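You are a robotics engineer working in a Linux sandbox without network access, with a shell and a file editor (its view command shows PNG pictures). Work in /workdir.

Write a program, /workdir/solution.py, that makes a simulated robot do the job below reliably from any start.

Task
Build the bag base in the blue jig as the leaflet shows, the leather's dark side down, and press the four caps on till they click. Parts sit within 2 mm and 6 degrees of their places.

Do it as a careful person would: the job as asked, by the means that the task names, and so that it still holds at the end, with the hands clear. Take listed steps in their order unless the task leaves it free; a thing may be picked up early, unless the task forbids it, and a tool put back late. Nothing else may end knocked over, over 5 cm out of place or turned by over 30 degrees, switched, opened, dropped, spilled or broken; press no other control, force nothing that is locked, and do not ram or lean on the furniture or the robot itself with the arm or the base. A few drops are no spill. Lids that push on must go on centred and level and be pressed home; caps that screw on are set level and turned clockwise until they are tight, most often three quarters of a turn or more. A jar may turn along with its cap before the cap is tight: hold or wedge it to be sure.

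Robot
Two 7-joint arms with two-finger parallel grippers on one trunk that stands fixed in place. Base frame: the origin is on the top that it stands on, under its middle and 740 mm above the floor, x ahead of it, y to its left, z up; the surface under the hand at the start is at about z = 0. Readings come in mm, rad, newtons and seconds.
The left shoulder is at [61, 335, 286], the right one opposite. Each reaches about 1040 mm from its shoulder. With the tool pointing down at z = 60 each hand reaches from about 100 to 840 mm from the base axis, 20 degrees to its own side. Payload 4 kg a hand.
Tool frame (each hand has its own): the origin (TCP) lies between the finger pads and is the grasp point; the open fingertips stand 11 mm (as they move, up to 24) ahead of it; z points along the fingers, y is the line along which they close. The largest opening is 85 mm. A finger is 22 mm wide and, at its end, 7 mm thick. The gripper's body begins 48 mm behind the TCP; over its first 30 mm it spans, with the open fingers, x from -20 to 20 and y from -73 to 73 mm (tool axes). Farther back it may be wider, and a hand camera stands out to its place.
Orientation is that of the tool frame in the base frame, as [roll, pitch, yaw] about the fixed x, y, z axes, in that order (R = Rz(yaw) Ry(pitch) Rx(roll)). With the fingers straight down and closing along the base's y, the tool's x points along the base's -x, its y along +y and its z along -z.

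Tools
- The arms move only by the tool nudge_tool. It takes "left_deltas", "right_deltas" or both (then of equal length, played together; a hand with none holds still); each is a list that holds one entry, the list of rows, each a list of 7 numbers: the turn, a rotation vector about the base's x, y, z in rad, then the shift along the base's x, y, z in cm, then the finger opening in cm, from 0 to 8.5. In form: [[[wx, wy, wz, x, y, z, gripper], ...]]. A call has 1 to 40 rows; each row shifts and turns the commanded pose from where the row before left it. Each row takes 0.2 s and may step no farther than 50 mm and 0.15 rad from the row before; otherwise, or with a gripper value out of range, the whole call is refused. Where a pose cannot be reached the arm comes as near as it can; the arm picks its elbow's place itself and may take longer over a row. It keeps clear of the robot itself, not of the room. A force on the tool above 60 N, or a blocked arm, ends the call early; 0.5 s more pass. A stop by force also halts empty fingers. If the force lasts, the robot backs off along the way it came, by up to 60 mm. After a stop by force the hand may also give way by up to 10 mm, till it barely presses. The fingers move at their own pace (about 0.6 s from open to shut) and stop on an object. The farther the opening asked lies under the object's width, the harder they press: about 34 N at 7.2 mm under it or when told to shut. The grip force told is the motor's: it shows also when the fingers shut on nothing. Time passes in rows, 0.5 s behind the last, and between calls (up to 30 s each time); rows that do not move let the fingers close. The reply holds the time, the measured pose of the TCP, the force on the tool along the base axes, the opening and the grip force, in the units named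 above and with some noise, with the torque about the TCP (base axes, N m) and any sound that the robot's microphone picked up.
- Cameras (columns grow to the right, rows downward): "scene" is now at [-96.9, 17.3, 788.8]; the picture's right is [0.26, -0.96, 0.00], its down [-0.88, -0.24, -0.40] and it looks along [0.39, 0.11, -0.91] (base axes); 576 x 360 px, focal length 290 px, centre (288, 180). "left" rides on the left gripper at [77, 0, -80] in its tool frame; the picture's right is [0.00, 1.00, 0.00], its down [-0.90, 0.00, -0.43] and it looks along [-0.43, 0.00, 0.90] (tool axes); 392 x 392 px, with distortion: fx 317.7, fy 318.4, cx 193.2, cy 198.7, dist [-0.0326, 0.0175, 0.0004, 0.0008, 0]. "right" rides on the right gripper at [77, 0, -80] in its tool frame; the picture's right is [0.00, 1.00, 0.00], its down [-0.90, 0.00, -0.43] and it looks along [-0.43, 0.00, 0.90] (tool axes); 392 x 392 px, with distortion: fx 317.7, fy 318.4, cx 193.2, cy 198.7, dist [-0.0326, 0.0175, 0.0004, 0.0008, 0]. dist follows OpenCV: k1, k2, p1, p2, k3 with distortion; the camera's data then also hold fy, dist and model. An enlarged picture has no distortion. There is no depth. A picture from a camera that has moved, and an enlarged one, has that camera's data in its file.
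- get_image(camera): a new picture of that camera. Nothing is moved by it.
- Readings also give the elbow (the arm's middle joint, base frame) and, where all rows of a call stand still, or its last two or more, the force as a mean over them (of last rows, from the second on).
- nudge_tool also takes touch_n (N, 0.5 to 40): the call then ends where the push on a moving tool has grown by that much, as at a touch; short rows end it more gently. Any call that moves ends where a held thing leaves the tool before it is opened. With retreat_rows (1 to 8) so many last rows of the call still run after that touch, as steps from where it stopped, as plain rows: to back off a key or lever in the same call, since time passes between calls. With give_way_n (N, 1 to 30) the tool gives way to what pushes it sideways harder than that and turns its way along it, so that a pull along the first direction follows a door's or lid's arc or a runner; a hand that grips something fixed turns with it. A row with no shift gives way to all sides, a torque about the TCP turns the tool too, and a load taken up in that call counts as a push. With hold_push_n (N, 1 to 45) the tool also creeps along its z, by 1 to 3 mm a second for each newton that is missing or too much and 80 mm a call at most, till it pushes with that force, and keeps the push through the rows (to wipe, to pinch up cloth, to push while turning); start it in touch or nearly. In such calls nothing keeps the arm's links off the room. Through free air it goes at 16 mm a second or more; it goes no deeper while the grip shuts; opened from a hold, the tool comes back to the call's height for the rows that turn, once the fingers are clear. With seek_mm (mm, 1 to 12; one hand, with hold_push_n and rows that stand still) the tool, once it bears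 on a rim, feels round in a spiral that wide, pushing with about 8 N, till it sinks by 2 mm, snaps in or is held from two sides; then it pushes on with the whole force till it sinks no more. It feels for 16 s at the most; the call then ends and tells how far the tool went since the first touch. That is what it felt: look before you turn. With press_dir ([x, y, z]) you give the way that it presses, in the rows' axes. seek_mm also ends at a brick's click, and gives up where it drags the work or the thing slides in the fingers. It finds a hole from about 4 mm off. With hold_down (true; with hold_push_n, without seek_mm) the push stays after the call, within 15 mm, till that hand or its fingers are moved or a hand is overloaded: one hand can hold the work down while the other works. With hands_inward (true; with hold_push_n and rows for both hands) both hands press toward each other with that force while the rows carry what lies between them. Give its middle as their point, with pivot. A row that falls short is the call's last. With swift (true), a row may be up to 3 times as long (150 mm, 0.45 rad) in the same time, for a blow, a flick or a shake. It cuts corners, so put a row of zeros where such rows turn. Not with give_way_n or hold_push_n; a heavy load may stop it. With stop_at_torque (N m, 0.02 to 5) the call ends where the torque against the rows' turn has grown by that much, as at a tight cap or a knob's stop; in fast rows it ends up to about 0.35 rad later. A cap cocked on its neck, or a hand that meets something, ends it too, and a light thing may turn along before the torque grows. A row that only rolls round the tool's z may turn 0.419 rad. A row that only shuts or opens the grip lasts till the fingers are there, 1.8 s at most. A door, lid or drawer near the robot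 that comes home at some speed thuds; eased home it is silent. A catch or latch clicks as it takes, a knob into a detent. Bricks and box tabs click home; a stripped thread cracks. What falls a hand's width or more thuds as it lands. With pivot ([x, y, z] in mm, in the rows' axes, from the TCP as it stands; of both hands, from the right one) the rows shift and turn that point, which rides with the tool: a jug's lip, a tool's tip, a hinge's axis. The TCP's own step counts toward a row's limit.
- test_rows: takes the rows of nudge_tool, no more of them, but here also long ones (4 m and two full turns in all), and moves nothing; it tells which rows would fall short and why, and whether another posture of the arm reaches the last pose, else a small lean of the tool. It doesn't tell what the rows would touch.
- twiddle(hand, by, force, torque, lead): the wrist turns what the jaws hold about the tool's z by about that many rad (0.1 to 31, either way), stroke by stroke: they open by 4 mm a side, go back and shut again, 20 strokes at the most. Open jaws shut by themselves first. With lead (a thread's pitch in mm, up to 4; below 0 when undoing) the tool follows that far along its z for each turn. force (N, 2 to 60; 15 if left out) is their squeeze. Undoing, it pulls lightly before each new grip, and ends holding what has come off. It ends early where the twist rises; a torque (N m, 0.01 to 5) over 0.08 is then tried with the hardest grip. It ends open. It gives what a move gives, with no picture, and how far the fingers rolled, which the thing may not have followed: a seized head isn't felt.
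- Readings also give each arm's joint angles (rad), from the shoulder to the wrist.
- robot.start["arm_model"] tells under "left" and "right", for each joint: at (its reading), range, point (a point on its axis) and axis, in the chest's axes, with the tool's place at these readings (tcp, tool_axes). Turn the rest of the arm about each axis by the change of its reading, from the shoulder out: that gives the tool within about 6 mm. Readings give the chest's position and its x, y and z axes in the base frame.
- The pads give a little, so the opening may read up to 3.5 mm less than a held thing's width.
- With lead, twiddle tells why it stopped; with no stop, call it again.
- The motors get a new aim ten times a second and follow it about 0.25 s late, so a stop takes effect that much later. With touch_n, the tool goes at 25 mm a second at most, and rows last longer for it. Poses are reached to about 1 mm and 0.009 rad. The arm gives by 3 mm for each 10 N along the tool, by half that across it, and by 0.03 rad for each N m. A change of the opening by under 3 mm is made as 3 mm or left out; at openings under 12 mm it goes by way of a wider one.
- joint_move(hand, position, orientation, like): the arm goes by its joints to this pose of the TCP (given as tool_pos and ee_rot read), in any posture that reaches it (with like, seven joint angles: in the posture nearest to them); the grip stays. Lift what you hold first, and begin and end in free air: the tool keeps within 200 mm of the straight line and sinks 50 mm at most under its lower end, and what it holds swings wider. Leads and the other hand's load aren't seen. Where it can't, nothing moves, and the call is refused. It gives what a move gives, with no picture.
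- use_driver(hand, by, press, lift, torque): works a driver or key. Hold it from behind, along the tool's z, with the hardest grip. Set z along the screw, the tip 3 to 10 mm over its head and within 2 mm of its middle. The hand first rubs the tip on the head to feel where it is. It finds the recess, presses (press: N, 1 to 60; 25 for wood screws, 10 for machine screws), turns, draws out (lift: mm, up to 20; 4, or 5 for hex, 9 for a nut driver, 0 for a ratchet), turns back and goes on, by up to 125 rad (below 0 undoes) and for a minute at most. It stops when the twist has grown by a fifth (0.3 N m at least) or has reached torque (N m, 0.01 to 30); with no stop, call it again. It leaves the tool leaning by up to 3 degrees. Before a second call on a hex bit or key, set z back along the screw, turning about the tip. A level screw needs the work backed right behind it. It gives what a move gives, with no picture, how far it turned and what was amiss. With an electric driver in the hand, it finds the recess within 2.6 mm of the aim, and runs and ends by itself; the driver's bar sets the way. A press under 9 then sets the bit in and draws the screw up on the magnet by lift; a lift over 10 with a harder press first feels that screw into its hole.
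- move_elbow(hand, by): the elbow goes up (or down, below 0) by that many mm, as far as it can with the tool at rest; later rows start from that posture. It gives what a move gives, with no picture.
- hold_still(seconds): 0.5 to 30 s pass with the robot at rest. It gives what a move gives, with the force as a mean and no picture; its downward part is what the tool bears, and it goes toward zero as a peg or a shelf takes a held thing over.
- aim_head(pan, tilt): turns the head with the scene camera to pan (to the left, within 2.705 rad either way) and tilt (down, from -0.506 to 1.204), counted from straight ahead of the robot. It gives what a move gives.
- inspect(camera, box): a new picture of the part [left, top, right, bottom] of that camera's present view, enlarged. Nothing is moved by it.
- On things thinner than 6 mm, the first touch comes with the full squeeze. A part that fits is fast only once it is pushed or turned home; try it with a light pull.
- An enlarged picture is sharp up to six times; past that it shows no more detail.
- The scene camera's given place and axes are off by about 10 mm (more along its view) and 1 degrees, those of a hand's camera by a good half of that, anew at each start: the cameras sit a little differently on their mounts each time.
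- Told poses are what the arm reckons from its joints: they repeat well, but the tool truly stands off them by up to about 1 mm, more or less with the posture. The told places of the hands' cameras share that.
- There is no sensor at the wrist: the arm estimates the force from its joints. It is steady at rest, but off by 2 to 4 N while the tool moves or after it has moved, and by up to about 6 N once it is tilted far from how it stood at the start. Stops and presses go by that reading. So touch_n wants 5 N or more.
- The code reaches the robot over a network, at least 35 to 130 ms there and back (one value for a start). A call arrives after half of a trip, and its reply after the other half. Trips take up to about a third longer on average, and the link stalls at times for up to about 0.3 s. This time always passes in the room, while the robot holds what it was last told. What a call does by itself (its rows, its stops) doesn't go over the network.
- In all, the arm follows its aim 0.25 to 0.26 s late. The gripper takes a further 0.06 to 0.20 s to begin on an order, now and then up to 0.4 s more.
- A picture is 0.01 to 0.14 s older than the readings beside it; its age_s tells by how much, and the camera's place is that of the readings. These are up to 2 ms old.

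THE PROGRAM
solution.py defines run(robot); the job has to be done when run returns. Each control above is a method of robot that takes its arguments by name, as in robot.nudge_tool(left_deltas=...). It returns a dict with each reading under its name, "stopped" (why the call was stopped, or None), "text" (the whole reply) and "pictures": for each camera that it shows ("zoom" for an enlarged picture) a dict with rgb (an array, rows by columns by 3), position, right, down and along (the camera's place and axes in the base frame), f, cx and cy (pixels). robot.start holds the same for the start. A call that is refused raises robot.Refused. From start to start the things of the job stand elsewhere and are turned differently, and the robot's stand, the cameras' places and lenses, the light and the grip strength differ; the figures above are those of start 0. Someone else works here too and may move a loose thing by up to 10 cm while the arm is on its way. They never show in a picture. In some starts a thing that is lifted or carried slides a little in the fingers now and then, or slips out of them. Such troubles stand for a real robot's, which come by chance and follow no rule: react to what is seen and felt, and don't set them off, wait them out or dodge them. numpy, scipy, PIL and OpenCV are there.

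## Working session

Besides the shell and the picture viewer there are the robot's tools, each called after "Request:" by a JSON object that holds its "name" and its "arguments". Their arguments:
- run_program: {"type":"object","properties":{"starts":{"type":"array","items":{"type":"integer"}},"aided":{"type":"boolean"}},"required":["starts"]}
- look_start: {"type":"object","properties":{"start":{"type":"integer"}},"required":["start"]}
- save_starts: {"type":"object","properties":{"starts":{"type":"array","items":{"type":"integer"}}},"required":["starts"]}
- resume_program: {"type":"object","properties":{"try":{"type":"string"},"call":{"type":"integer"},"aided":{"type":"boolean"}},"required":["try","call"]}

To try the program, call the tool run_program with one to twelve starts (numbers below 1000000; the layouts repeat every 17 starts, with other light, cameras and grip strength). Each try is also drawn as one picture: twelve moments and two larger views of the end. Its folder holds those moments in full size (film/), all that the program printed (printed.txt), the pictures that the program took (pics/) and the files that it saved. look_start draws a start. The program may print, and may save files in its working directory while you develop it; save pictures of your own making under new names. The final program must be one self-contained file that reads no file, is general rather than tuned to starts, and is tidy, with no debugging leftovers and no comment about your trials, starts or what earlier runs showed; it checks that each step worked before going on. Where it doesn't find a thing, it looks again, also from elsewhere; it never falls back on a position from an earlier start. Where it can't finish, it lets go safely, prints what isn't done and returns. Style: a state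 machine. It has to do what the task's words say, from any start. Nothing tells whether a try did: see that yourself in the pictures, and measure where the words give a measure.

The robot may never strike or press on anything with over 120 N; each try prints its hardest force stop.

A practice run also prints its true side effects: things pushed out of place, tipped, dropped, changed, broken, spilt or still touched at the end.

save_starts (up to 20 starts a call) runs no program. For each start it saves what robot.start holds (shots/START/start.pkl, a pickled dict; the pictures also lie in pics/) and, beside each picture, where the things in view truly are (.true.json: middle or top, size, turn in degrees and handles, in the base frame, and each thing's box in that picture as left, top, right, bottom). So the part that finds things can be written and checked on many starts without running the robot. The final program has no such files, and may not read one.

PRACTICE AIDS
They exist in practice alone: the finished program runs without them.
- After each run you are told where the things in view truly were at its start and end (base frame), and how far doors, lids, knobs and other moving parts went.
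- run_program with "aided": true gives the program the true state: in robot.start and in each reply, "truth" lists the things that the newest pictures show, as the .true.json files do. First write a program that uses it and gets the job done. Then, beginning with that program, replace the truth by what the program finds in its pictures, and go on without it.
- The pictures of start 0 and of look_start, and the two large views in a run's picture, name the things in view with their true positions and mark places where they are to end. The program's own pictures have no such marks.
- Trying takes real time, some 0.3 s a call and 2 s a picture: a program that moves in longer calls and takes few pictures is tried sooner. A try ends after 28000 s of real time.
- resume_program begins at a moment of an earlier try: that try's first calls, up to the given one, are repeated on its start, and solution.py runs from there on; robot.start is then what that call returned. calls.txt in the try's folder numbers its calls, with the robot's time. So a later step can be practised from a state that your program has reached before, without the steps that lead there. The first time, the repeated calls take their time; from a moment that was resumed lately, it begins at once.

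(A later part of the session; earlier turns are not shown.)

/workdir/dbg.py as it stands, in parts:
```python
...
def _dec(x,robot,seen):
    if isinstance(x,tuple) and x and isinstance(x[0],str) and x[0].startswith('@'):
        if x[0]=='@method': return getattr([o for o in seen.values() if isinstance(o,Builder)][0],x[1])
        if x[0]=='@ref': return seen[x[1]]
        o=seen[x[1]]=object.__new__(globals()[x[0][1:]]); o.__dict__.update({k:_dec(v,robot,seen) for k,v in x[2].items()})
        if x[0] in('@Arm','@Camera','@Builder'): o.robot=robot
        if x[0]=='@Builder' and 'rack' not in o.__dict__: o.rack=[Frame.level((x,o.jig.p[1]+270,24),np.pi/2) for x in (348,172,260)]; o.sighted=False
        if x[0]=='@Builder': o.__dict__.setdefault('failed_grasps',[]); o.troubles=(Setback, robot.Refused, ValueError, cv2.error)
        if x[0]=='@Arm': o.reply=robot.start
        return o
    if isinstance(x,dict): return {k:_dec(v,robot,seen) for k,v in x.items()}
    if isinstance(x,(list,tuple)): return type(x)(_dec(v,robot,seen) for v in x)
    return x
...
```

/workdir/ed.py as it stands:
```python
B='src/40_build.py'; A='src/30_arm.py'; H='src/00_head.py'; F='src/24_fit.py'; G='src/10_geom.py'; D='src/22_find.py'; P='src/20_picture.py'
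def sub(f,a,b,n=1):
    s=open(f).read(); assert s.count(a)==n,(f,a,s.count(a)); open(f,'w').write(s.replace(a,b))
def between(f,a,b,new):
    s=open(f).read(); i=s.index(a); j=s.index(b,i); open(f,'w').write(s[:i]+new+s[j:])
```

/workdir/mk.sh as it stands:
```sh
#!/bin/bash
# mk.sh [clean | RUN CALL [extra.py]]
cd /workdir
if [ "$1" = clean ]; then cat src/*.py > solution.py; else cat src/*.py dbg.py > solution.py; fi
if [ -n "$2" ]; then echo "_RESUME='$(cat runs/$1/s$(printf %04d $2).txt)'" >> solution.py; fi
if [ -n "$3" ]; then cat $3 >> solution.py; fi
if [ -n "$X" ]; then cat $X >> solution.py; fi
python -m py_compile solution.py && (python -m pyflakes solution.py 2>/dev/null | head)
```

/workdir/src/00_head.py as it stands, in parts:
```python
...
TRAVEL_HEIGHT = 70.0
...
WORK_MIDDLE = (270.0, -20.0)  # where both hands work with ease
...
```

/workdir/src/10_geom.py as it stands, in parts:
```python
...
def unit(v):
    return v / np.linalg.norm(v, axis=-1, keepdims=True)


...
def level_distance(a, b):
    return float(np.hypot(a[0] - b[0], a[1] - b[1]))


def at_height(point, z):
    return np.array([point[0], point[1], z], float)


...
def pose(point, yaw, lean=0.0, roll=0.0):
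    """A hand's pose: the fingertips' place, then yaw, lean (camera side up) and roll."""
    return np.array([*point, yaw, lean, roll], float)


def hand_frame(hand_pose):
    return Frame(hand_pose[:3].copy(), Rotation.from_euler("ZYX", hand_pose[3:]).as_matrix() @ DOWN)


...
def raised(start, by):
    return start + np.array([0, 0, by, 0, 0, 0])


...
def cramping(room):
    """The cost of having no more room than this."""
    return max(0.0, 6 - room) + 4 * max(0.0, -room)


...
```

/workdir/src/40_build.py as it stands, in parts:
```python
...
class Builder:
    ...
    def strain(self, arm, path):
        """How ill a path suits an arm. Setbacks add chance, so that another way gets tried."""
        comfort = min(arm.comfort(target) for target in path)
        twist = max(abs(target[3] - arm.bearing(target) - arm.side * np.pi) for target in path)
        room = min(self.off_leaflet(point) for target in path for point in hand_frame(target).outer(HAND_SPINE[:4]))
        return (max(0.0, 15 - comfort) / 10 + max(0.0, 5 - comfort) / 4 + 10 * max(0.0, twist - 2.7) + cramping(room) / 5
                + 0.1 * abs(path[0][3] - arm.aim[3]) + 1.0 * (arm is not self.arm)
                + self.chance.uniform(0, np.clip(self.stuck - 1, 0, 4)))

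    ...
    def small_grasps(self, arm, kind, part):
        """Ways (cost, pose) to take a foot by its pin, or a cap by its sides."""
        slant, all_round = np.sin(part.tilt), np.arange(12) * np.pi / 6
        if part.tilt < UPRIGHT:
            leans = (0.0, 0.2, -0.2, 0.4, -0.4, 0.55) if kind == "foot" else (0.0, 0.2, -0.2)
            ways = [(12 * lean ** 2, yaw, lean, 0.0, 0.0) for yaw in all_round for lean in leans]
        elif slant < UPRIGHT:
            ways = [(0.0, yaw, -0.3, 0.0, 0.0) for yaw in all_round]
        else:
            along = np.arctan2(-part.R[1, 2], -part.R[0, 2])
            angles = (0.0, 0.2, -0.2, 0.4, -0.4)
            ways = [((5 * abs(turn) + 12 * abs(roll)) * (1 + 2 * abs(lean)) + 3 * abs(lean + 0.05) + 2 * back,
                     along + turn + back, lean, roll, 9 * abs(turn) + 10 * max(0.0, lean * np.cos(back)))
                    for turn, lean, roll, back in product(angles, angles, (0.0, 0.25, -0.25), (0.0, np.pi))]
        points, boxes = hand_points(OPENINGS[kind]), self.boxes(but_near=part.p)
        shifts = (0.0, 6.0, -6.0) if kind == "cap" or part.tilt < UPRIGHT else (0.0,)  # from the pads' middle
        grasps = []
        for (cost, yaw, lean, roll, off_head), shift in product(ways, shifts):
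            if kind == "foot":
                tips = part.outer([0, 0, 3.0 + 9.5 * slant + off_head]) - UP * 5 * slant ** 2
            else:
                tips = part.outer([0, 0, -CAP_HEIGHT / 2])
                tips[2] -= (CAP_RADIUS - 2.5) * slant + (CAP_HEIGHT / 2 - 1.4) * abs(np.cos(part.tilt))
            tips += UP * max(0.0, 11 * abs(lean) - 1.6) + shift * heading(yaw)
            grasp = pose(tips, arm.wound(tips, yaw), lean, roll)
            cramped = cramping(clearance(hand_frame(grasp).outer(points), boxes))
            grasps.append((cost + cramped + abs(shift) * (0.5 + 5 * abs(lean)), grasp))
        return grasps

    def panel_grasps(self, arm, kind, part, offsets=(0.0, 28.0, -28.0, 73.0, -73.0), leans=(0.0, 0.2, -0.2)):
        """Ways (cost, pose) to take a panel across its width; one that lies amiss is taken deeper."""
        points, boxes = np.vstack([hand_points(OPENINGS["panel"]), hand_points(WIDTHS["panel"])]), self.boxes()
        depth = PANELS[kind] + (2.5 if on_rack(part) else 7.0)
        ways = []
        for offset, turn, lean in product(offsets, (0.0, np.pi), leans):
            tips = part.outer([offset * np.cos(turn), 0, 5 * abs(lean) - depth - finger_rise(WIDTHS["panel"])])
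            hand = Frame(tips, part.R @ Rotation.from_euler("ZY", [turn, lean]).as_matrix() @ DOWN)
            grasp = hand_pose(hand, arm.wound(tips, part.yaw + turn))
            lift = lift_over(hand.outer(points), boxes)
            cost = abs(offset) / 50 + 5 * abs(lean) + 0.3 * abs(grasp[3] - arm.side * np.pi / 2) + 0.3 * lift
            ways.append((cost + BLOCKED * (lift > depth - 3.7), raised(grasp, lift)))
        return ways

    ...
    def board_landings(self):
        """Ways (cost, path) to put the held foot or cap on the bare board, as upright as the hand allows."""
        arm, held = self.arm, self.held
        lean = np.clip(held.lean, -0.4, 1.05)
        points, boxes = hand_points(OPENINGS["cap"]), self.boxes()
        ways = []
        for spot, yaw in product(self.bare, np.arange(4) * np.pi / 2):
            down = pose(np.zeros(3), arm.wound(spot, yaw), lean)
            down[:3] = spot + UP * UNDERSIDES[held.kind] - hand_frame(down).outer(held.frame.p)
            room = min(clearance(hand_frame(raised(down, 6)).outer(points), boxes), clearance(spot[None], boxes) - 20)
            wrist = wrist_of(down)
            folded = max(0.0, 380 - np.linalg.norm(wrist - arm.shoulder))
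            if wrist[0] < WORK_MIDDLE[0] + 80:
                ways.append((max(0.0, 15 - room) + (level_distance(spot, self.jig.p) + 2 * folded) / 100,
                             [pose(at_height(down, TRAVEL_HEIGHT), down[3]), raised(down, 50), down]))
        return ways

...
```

View /tmp/a.png

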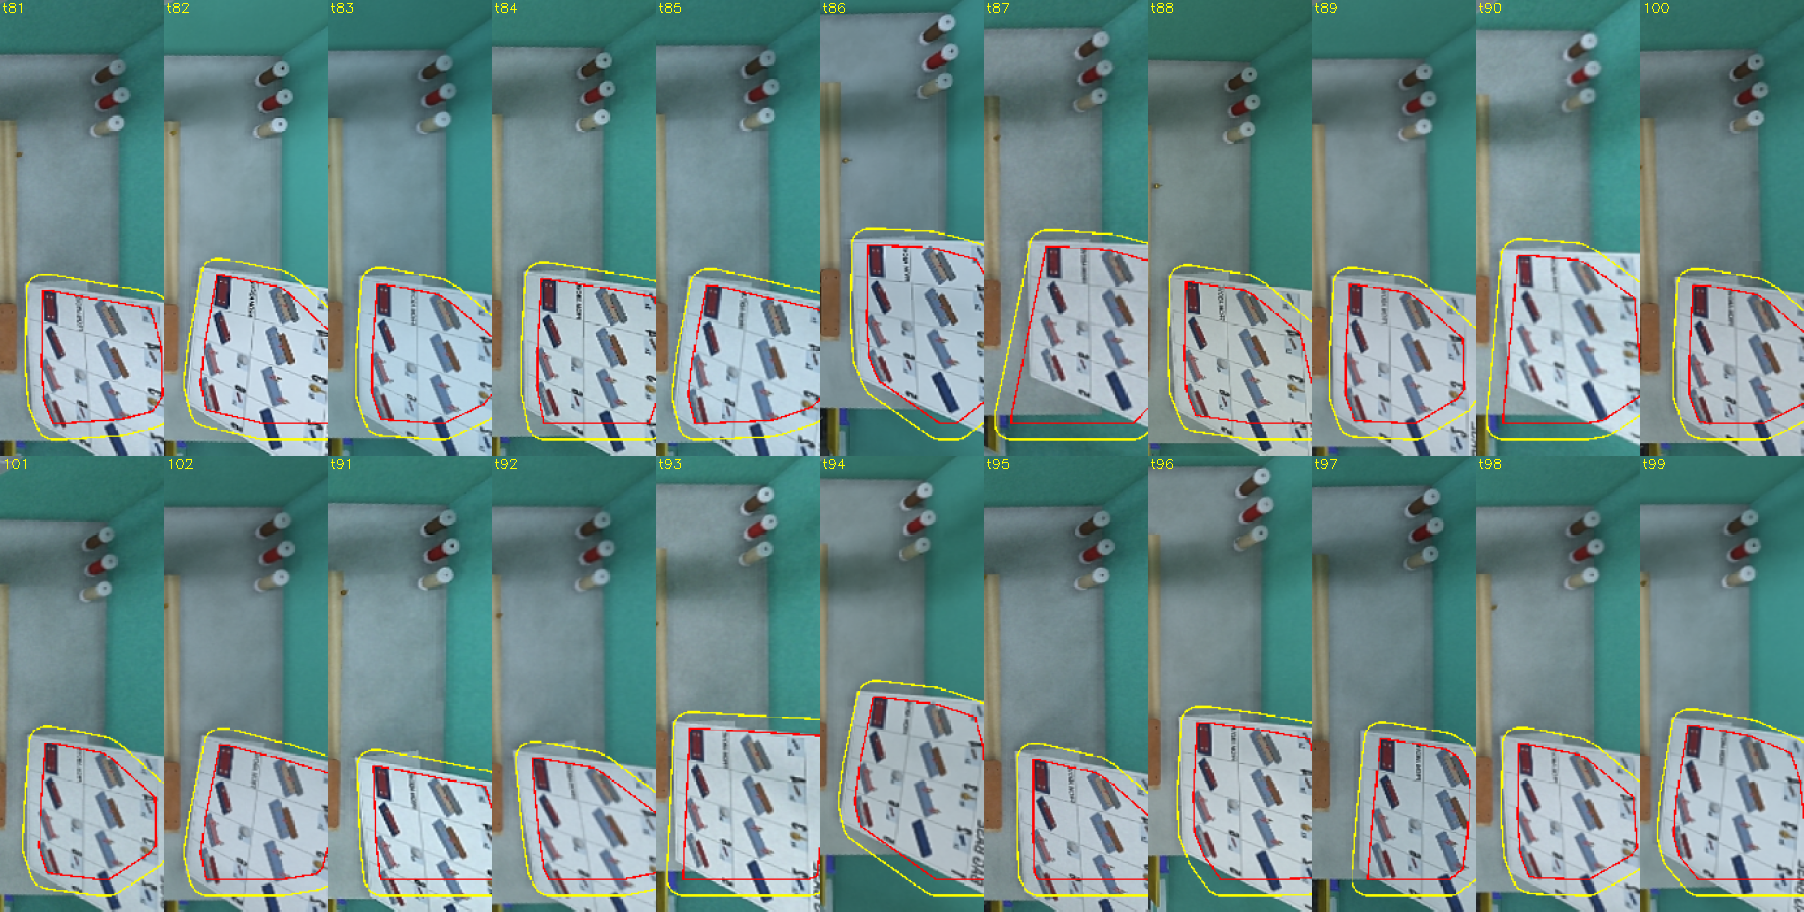

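```bash
cd /workdir && cat > e22.py <<'EOF'
from ed import *
sub(B,'''            folded = max(0.0, 380 - np.linalg.norm(wrist - arm.shoulder))
            if wrist[0] < WORK_MIDDLE[0] + 80:
                ways.append((max(0.0, 15 - room) + (level_distance(spot, self.jig.p) + 2 * folded) / 100,
''','''            folded = max(0.0, 380 - np.linalg.norm(wrist - arm.shoulder))
            bent_back = max(0.0, unit(arm.shoulder - wrist) @ hand_frame(down).R[:, 2] - 0.5)
            if wrist[0] < WORK_MIDDLE[0] + 80:
                ways.append((max(0.0, 15 - room) + 30 * bent_back + level_distance(spot, self.jig.p) / 100 + folded / 50,
''')
sub(B,'''            ways = [((5 * abs(turn) + 12 * abs(roll)) * (1 + 2 * abs(lean)) + 3 * abs(lean + 0.05) + 2 * back,
                     along + turn + back, lean, roll, 9 * abs(turn) + 10 * max(0.0, lean * np.cos(back)))
                    for turn, lean, roll, back in product(angles, angles, (0.0, 0.25, -0.25), (0.0, np.pi))]
''','''            ways = []
            for turn, lean, roll, back in product(angles, angles, (0.0, 0.25, -0.25), (0.0, np.pi)):
                to_head = lean * np.cos(back) * (kind == "foot")
                cost = (5 * abs(turn) + 12 * abs(roll)) * (1 + 2 * abs(lean)) + 3 * abs(lean + 0.05) + 2 * back
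                cost += 20 * max(0.0, -to_head - 0.2) * (1 + 5 * abs(turn))
                ways.append((cost, along + turn + back, lean, roll, 9 * abs(turn) + 10 * max(0.0, to_head)))
''')
sub('dbg.py',"o.__dict__.setdefault('failed_grasps',[]);","o.__dict__.setdefault('failed_grasps',[]); o.__dict__.setdefault('leaflet',None);")
EOF
python e22.py && awk 'length>120{print FILENAME": "FNR": "length}' src/*.py; cat h_small.py; cat src/24_fit.py
```

```text
src/40_build.py: 175: 121
src/40_build.py: 312: 121


MOST_SETBACKS_A_PART=14; _LIMIT=2000
_tr=Arm.travel; _H={'rng':None,'armed':False,'left':{}}
def _travel(self,target,*beyond,step=30.0):
    if _H['armed']:
        _H['armed']=False; r=_H['rng']
        poses=self.steps([*self.route(target),*beyond],8.0)
        k=int(len(poses)*r.uniform(0.05,1.0)); _P('DROP',k,len(poses),poses[k])
        try: self.move(*[q for q in self.steps([*self.route(target),*beyond],step)[1:int(k*8/step)]],poses[k],step=step+1,slack=20.0)
        except Setback: pass
        self.grip(min(self.opening+8,85)); _H['b'].stuck=0
        raise Setback('forced drop')
    return _tr(self,target,*beyond,step=step)
Arm.travel=_travel
def _arm(name):
    f=getattr(Builder,name)
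    def g(self):
        if _H['rng'] is None:
            _H['rng']=np.random.default_rng(int(abs(self.jig.p[0]*1000))); _H['b']=self; _H['left']=dict(_DROPS)
        kind=self.held.kind; n=_H['left'].get(kind,0)
        todo={'foot':4-sum(self.feet),'cap':4-sum(self.caps)}.get(kind,1)
        _H['armed']=n>0 and not self.held.misses and _H['rng'].uniform()<n/todo
        if _H['armed']: _H['left'][kind]-=1
        return f(self)
    g.__name__=name; setattr(Builder,name,g)
for _n in('fit_foot','fit_panel','fit_cap'): _arm(_n)
_DROPS=dict(foot=3,cap=4)
# ---------------------------------------------------------------- measuring things finely

@dataclass
class Outline:
    """Points on a thing's upper edges, in its own frame, with counterclockwise tangents.

    `walls` marks the points that have a low wall beneath them. `contrast` weighs the
    colours' change outward across the edge; None takes any change.
    """
    points: np.ndarray
    tangents: np.ndarray
    walls: np.ndarray
    contrast: tuple = None

    def __add__(self, other):
        return Outline(np.vstack([self.points, other.points]), np.vstack([self.tangents, other.tangents]),
                       np.append(self.walls, other.walls), self.contrast)

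    def only(self, chosen):
        return Outline(self.points[chosen], self.tangents[chosen], self.walls[chosen], self.contrast)

    def distinct(self, picture, frame):
        """The points in view, but for those whose wall shows and doubles the edge."""
        facing = np.sum((frame.inner(picture.camera.p) - self.points) * np.cross(self.tangents, UP), axis=1) > 0
        return self.only(picture.shows(frame.outer(self.points), 4) & ~(facing & self.walls))

    def seen(self, picture, frame):
        """The points' pixels and outward directions in the picture."""
        pixels = picture.project(frame.outer(self.points))
        along = unit(picture.project(frame.outer(self.points + 0.1 * self.tangents)) - pixels)
        return pixels, along[:, ::-1] * [-1, 1]

    def slopes(self, picture):
        if self.contrast is None:
            return picture.slopes
        return [(slope @ np.float32(self.contrast))[..., None] for slope in picture.slopes]

    def strength(self, slopes):
        return np.linalg.norm(slopes, axis=-1) if self.contrast is None else slopes[..., 0]


def circles(middles, radius, contrast=None, count=48):
    angles = np.arange(count) * 2 * np.pi / count
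    points = (np.reshape(middles, (-1, 1, 3)) + radius * heading(angles)).reshape(-1, 3)
    return Outline(points, np.resize(heading(angles + np.pi / 2), points.shape), np.full(len(points), False), contrast)


class Drum(Outline):
    """The outline of a cap in any position: its rims and its bore where they show, and its flanks."""

    def distinct(self, picture, frame):
        eye = unit(frame.inner(picture.camera.p) + UP * CAP_HEIGHT / 2)
        outline = circles(-UP * CAP_HEIGHT, BORE_RADIUS, count=24).only(np.full(24, eye[2] < -0.2))
        for z, radius, face in ((0.0, CAP_CROWN_RADIUS, 1), (-CAP_HEIGHT, CAP_RADIUS, -1)):
            rim = circles(UP * z, radius)
            outline += rim.only((rim.points[:, :2] @ eye[:2] > 0) | (face * eye[2] > 0.1))
        if abs(eye[2]) < 0.9:
            across, steps = unit(np.cross(eye, UP)) * CAP_RADIUS, np.arange(1.5, CAP_HEIGHT - 0.5, 0.8)[:, None]
            for side in (1, -1):
                outline += Outline(side * across - UP * steps, UP + 0 * steps, np.full(len(steps), False))
        return outline.distinct(picture, frame)

    def slopes(self, picture):
        return picture.sharp_slopes


def panel_outline():
    """The holes and the straight edges of a panel, from the middle of its upper face."""
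    outline = circles(PATTERN, HOLE_RADIUS, count=24)
    for quarter in range(4):
        outward, along = heading(quarter * np.pi / 2), heading((quarter + 1) * np.pi / 2)
        distance, half = PANEL_SIZE[quarter % 2] / 2, PANEL_SIZE[1 - quarter % 2] / 2 - PANEL_CORNER
        steps = np.arange(-half, half, 2.5)[:, None]
        outline += Outline(outward * distance + along * steps, along + 0 * steps, np.full(len(steps), True))
    return outline


POCKET = circles(np.zeros(3), POCKET_RADIUS, contrast=(-0.5, 0.0, 1.0))
POCKET_PAIR = circles(PATTERN[:2] * [0, 1, 0], POCKET_RADIUS, POCKET.contrast)
HEAD = circles(np.zeros(3), HEAD_RADIUS)
PIN_TIP = circles(np.zeros(3), PIN_TIP_RADIUS, contrast=(0.0, -1.0, 0.0), count=32)
CROWN = circles(np.zeros(3), CAP_CROWN_RADIUS)
UNDERSIDE = circles(np.zeros(3), CAP_RADIUS) + circles(np.zeros(3), BORE_RADIUS, count=32)
DRUM = Drum(CROWN.points, CROWN.tangents, CROWN.walls)
PANEL = panel_outline()


def match(picture, frame, outline, reach):
    """The frame, shifted in its plane by up to `reach`, at which the picture shows the outline best, and a score."""
    scale = picture.pixels_per_mm(frame.p)
    shrink = min(1.0, 4.0 / scale)
    span = int(reach * scale * shrink) + 1
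    slopes = [np.atleast_3d(cv2.resize(s, None, fx=shrink, fy=shrink, interpolation=cv2.INTER_AREA))
              for s in outline.slopes(picture)]
    soft = 2 * np.median(np.hypot(*slopes)) + 0.5
    damping = np.sqrt((slopes[0] ** 2 + slopes[1] ** 2).sum(-1, keepdims=True)) + 2 * soft
    across, down = (np.pad(s / damping, ((2 * span,) * 2, (2 * span,) * 2, (0, 0))) for s in slopes)
    pixels, normals = outline.distinct(picture, frame).seen(picture, frame)
    score = np.zeros((2 * span + 1,) * 2, np.float32)
    for (x, y), (nx, ny) in zip(np.rint((pixels + 0.5) * shrink - 0.5).astype(int) + span, np.float32(normals)):
        window = np.s_[max(y, 0):y + 2 * span + 1, max(x, 0):x + 2 * span + 1]
        if across[window].shape[:2] == score.shape:
            strength = outline.strength(across[window] * nx + down[window] * ny)
            score += strength * np.abs(strength)
    shift = (np.array(cv2.minMaxLoc(score)[3]) - span) / shrink
    return Frame(picture.on_plane(picture.project(frame.p) + shift, frame.p[2]), frame.R), float(score.max())


def trace(picture, frame, outline, width):
    """Looks across each point of the outline for the strongest edge within `width`.

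    Gives the points in view, the edges' pixels, their normals, and which edges run the outline's way.
    """
    outline = outline.distinct(picture, frame)
    if not len(outline.points):
        return outline.points, np.zeros((0, 2)), np.zeros((0, 2)), np.zeros(0, bool)
    pixels, normals = outline.seen(picture, frame)
    steps = np.linspace(-1, 1, 33) * max(width * picture.pixels_per_mm(frame.p), 2.5)
    grid = np.float32(pixels[:, None] + steps[:, None] * normals[:, None])
    across, down = (np.atleast_3d(cv2.remap(s, grid[..., 0], grid[..., 1], cv2.INTER_CUBIC))
                    for s in outline.slopes(picture))
    nx, ny = normals.T[..., None, None]
    strength = outline.strength(across * nx + down * ny)
    each, best = np.arange(len(pixels)), np.argmax(strength[:, 1:-1], axis=1) + 1
    before, peak, after = (strength[each, best + k] for k in (-1, 0, 1))
    between = np.clip((after - before) / (2 * np.maximum(2 * peak - before - after, 1e-6)), -1, 1)
    offsets = steps[best] + between * (steps[1] - steps[0])
    aligned = peak > 2 * np.abs(outline.strength(down * nx - across * ny)[each, best])
    return outline.points, pixels + offsets[:, None] * normals, normals, aligned


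def fit(pictures, frame, outline, free, widths=(1.5, 0.7, 0.6)):
    """Fits the outline to the pictures' edges; `free` names the ways it may move, from "xyzuvw" (shifts, turns).

    Gives the frame and the share of the outline that the pictures bear out.
    """
    axes = np.diag([1, 1, 1] + [1 / np.abs(outline.points).max()] * 3)[["xyzuvw".index(way) for way in free]]
    slacks = [max(0.2 * picture.pixels_per_mm(frame.p), 0.8) for picture in pictures]

    def misses(step):
        moved = frame.moved(step @ axes)
        return np.concatenate([np.sum((picture.project(moved.outer(points)) - edges) * normals, -1) / slack
                               for picture, slack, (points, edges, normals, _) in zip(pictures, slacks, traces)])

    for width in widths:
        traces = [trace(picture, frame, outline, width) for picture in pictures]
        aligned = np.concatenate([traced[3] for traced in traces])
        if aligned.sum() < 12:
            return frame, 0.0
        step = least_squares(lambda s: np.append(misses(s)[aligned], 0.1 * s), np.zeros(len(free)),
                             loss="cauchy", f_scale=max(0.6, width / 2), max_nfev=30).x
        support = float(np.mean(aligned & (np.abs(misses(step)) < 1)))
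        frame = frame.moved(step @ axes)
    return frame, support


def best_supported(fits):
    return max(fits, key=lambda found: found[1])


def locate(picture, frame, outline, reach, free="xy"):
    return fit([picture], match(picture, frame, outline, reach)[0], outline, free)


def locate_circle(picture, point, outline, reach):
    """As locate, for a level circle at a known height, which may look a little larger or smaller than it is."""
    frame, support = locate(picture, Frame.level(point), outline, reach, "xyz")
    return Frame.level(picture.on_plane(picture.project(frame.p), point[2])), support


def pattern_frame(places):
    """The level frame that lays the hole pattern best on these four places."""
    middle = np.mean(places, axis=0)
    turn = np.sum(((places - middle) @ [1, 1j, 0]) * (PATTERN @ [1, -1j, 0]))
    return Frame.level(middle, np.angle(turn))


def calibrate_camera(sights, jig, error):
    """Finds a hand camera's error and the jig's frame from sights (picture, pocket's number, pixel)."""
    def misses(x):
        pockets = Frame.level((x[6], x[7], JIG_TOP), x[8]).outer(PATTERN)
        for picture, _, _ in sights:
            picture.camera = picture.told.moved(x[:6])
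        return np.concatenate([x[:3] / 4 / len(sights), x[3:6] * 120 / len(sights)]
                              + [picture.project(pockets[k]) - pixel for picture, k, pixel in sights])

    x = least_squares(misses, [*error, *jig.p[:2], jig.yaw], loss="soft_l1", f_scale=0.4, x_scale="jac").x
    return x[:6], Frame.level((x[6], x[7], JIG_TOP), x[8]), float(np.std(misses(x)[6:]))


def axis_frame(point, yaw, tilt):
    """The frame of a round part whose axis is tilted from upright toward the heading `yaw`."""
    return Frame(np.array(point, float), Rotation.from_euler("ZY", [yaw, tilt]).as_matrix())


def border_of(picture, mask, near, reach):
    """Pixels along the true outer borders of the mask's patches that lie within reach of this point, or None."""
    scale = picture.pixels_per_mm(near)
    lines = cv2.findContours(np.uint8(mask) & (1 - picture.hidden), cv2.RETR_EXTERNAL, cv2.CHAIN_APPROX_NONE)[0]
    lines = [line[:, 0] for line in lines if cv2.contourArea(line) > (reach * scale) ** 2 / 40
             and np.linalg.norm(line[:, 0].mean(0) - picture.project(near)) < reach * scale]
    border = np.vstack([np.zeros((0, 2), int), *lines])
    cut = cv2.dilate(picture.hidden, np.ones((7, 7)), borderValue=1)
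    border = border[cut[border[:, 1], border[:, 0]] == 0]
    return border[::len(border) // 150 + 1] if len(border) > 20 else None


def outside(picture, border, frame, shapes):
    """How far (mm) each of the border's pixels lies outside the silhouette of these convex shapes."""
    ways = heading(np.arange(360) * np.pi / 180)[:, :2].T
    beyond = [np.max(border @ ways - np.max(picture.project(frame.outer(shape)) @ ways, axis=0), axis=1)
              for shape in shapes]
    return np.min(beyond, axis=0) / picture.pixels_per_mm(frame.p)


def fit_brass(pictures, near):
    """Lays a foot's silhouette, at any tilt, on the brass near this point. Gives its frame and the support."""
    rim = heading(np.arange(24) * np.pi / 12)
    head = np.vstack([rim * HEAD_RADIUS, rim * HEAD_RADIUS - UP * (HEAD_HEIGHT - 1), rim * 6.6 - UP * HEAD_HEIGHT])
    pin = np.vstack([rim * PIN_RADIUS, rim * PIN_RADIUS + UP * (PIN_LENGTH - 2.5), rim + UP * PIN_LENGTH])
    borders = []
    for picture in pictures:
        colours = cv2.GaussianBlur(picture.rgb, (0, 0), 1)
        brass, yellow = likeness(picture, colours, "foot") > 0.5, picture.tints(colours)[1]
        scale = picture.pixels_per_mm(near)
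        close = cv2.distanceTransform(np.uint8(~brass), cv2.DIST_L2, 3) < 4 * scale
        ground = cv2.medianBlur(np.uint8(np.clip(yellow * 80 + 128, 0, 255)), 2 * min(int(14 * scale), 120) + 1)
        mirroring = close & (yellow > (ground - 128.0) / 80 + 0.5)  # faces that mirror what the foot lies on
        borders.append(border_of(picture, brass | mirroring, near, 18))
        if borders[-1] is None:
            return None, 0.0

    def misses(x):
        frame = axis_frame(x[:3], x[3], x[4])
        return np.concatenate([outside(*view, frame, (head, pin)) for view in zip(pictures, borders)])

    starts = [(yaw, np.pi / 2) for yaw in np.arange(8) * np.pi / 4] + [(0.0, 0.1)]
    free = (-np.inf, np.inf)
    bounds = np.transpose([free, free, (0, 60), free, (-2.1, 2.1)])  # it cannot stand on its pin
    best = min((least_squares(misses, [*near, *start], bounds=bounds, loss="soft_l1", f_scale=0.4, max_nfev=25,
                              x_scale=[1, 1, 1, 0.1, 0.1]) for start in starts), key=lambda found: found.cost)
    return axis_frame(best.x[:3], *best.x[3:]), float(np.mean(np.abs(best.fun) < 0.7))


def fit_colour(picture, kind, slab):
    """Lays a panel's silhouette, at any tilt, on its colour in the picture. Gives its frame and the support."""
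    mask = np.uint8(likeness(picture, cv2.GaussianBlur(picture.rgb, (0, 0), 1), kind) > 0.3)
    border = border_of(picture, cv2.morphologyEx(mask, cv2.MORPH_OPEN, np.ones((5, 5))), slab.p, 42)
    if border is None:
        return None, 0.0
    along = slab.inner(picture.on_plane(border, slab.p[2]))[:, 0]
    weights = np.where(np.abs(along) > 70, 1.0, 0.3)  # the ends tell most about the tilt
    rim = heading(np.arange(24) * np.pi / 12 + 0.01)
    face = rim * PANEL_CORNER + np.sign(rim) * [*(PANEL_SIZE / 2 - PANEL_CORNER), 0]
    body = np.vstack([face, face - UP * PANELS[kind]])

    def misses(step):
        return weights * (outside(picture, border, slab.moved(step), [body]) + 0.5 / picture.pixels_per_mm(slab.p))

    best = min((least_squares(misses, [0, 0, 5, roll, 0, 0], loss="soft_l1", f_scale=0.5, max_nfev=40,
                              x_scale=[1, 1, 1, 0.04, 0.01, 0.01]) for roll in (0.0, 0.5, -0.5, 1.0, -1.0)),
               key=lambda found: found.cost)
    panel = slab.moved(best.x)
    return panel, float(np.mean(np.abs(best.fun) < 1) * (0 < panel.p[2] < PIN_TOP + 10))


def measure_panel(picture, kind, near):
    """The frame of a panel (in the middle of its upper face) on the rack, the pins or the board, or None."""
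    middles = [at_height(near, z + PANELS[kind]) for z in (RAIL_TOP, PIN_TOP, BOARD_TOP)]
    slabs = list(filter(None, (find_slab([picture], kind, middle, 150.0) for middle in middles)))
    flats = [fit([picture], slab, PANEL, "xyzw", widths=(5.0, 2.5, 1.5))[0] for slab in slabs]
    found = [(None, 0.55), *(fit([picture], flat, PANEL, "xyzuvw") for flat in flats)]
    if best_supported(found)[1] < 0.78:
        found += [fit_colour(picture, kind, slab) for slab in slabs]
    return best_supported(found)[0]


def match_in_space(pictures, near, outline, heights):
    """Finds a level circle in two pictures taken from different places; it is likely at one of these heights."""
    first, _ = match(pictures[0], Frame.level(near), outline, 10)
    ray = pictures[0].rays(pictures[0].project(first.p))

    def guess(z):
        return Frame.level(first.p + ray * (z - first.p[2]) / ray[2])

    frame, support = best_supported(fit(pictures, guess(z), outline, "xyz") for z in np.arange(5.0, 58.0, 2.0))
    likely = min(heights, key=lambda z: abs(z - frame.p[2]))
    return fit(pictures, guess(likely), outline, "xy")[0] if abs(likely - frame.p[2]) < 2 else frame, support


def measure_foot(pictures, near):
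    """A foot's frame (on its axis, where the pin leaves the head), or None."""
    rough, share = fit_brass(pictures, near)
    if rough is None:
        return None
    standing = rough.tilt < 0.25
    frame, support = match_in_space(pictures, rough.p if standing else near, HEAD, SURFACES + HEAD_HEIGHT)
    if support > (0.55 if standing else 0.7):
        return frame
    return rough if share > 0.6 else None


def crossing(pictures, points):
    """The point nearest to the rays from each picture's camera through its point."""
    rays = [unit(point - picture.camera.p) for picture, point in zip(pictures, points)]
    across = [np.eye(3) - np.outer(ray, ray) for ray in rays]
    return np.linalg.solve(sum(across), sum(a @ point for a, point in zip(across, points)))


def fit_drum(pictures, near):
    """Lays a tilted or lying cap's outline on two pictures. Gives its frame and the support."""
    guesses = []
    for tilt, yaw in product((0.5, 1.5, 1.9, np.pi - 0.5), np.arange(24) * np.pi / 12):
        frame = axis_frame(near, yaw, tilt).moved([0, 0, CAP_HEIGHT / 2, 0, 0, 0])
        frames, scores = zip(*(match(picture, frame, DRUM, 14) for picture in pictures))
        guesses.append((sum(scores), Frame(crossing(pictures, [found.p for found in frames]), frame.R)))
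    guesses.sort(key=lambda guess: -guess[0])
    ways = [way for _, frame in guesses[:10] for way in (frame, frame.moved([0, 0, -CAP_HEIGHT, np.pi, 0, 0]))]
    return best_supported(fit(pictures, way, DRUM, "xyzuv", widths=(1.0, 0.7, 0.6)) for way in ways)


def measure_cap(pictures, near):
    """A cap's frame (in the middle of its crown), or None."""
    surfaces = np.array([0.0, BOARD_TOP, STACK_TOPS[-1]])
    upright, support = match_in_space(pictures, near, CROWN, surfaces + CAP_HEIGHT)
    face, share = match_in_space(pictures, near, UNDERSIDE, surfaces + CAP_HEIGHT + CAP_DOME)
    found = [(upright, support), (axis_frame(face.p - UP * CAP_HEIGHT, 0.0, np.pi), share)]
    if max(support, share) < 0.7:
        found.append(fit_drum(pictures, near))
    frame, support = best_supported(found)
    return frame if support > 0.5 else None
```

```bash
cd /workdir && cat > e23.py <<'EOF'
from ed import *
sub(B,'''        return (max(0.0, 15 - comfort) / 10 + max(0.0, 5 - comfort) / 4 + 10 * max(0.0, twist - 2.7) + cramping(room) / 5
                + 0.1 * abs(path[0][3] - arm.aim[3]) + 1.0 * (arm is not self.arm)
''','''        return (max(0.0, 15 - comfort) / 10 + max(0.0, 5 - comfort) / 4 + 10 * max(0.0, twist - 2.7)
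                + cramping(room) / 5 + 0.1 * abs(path[0][3] - arm.aim[3]) + 1.0 * (arm is not self.arm)
''')
EOF
python e23.py; awk 'length>120{print FILENAME": "FNR": "$0}' src/*.py
```

```text
src/40_build.py: 312:                 ways.append((max(0.0, 15 - room) + 30 * bent_back + level_distance(spot, self.jig.p) / 100 + folded / 50,
```

```bash
cd /workdir && cat > e24.py <<'EOF'
from ed import *
sub(B,'''            if wrist[0] < WORK_MIDDLE[0] + 80:
                ways.append((max(0.0, 15 - room) + 30 * bent_back + level_distance(spot, self.jig.p) / 100 + folded / 50,
                             [pose(at_height(down, TRAVEL_HEIGHT), down[3]), raised(down, 50), down]))
''','''            cost = max(0.0, 15 - room) + folded / 50 + 30 * bent_back + level_distance(spot, self.jig.p) / 100
            if wrist[0] < WORK_MIDDLE[0] + 80:
                ways.append((cost, [pose(at_height(down, TRAVEL_HEIGHT), down[3]), raised(down, 50), down]))
''')
EOF
python e24.py; awk 'length>120{print FILENAME": "FNR": "$0}' src/*.py; ./mk.sh
```

```text
(no output)
```

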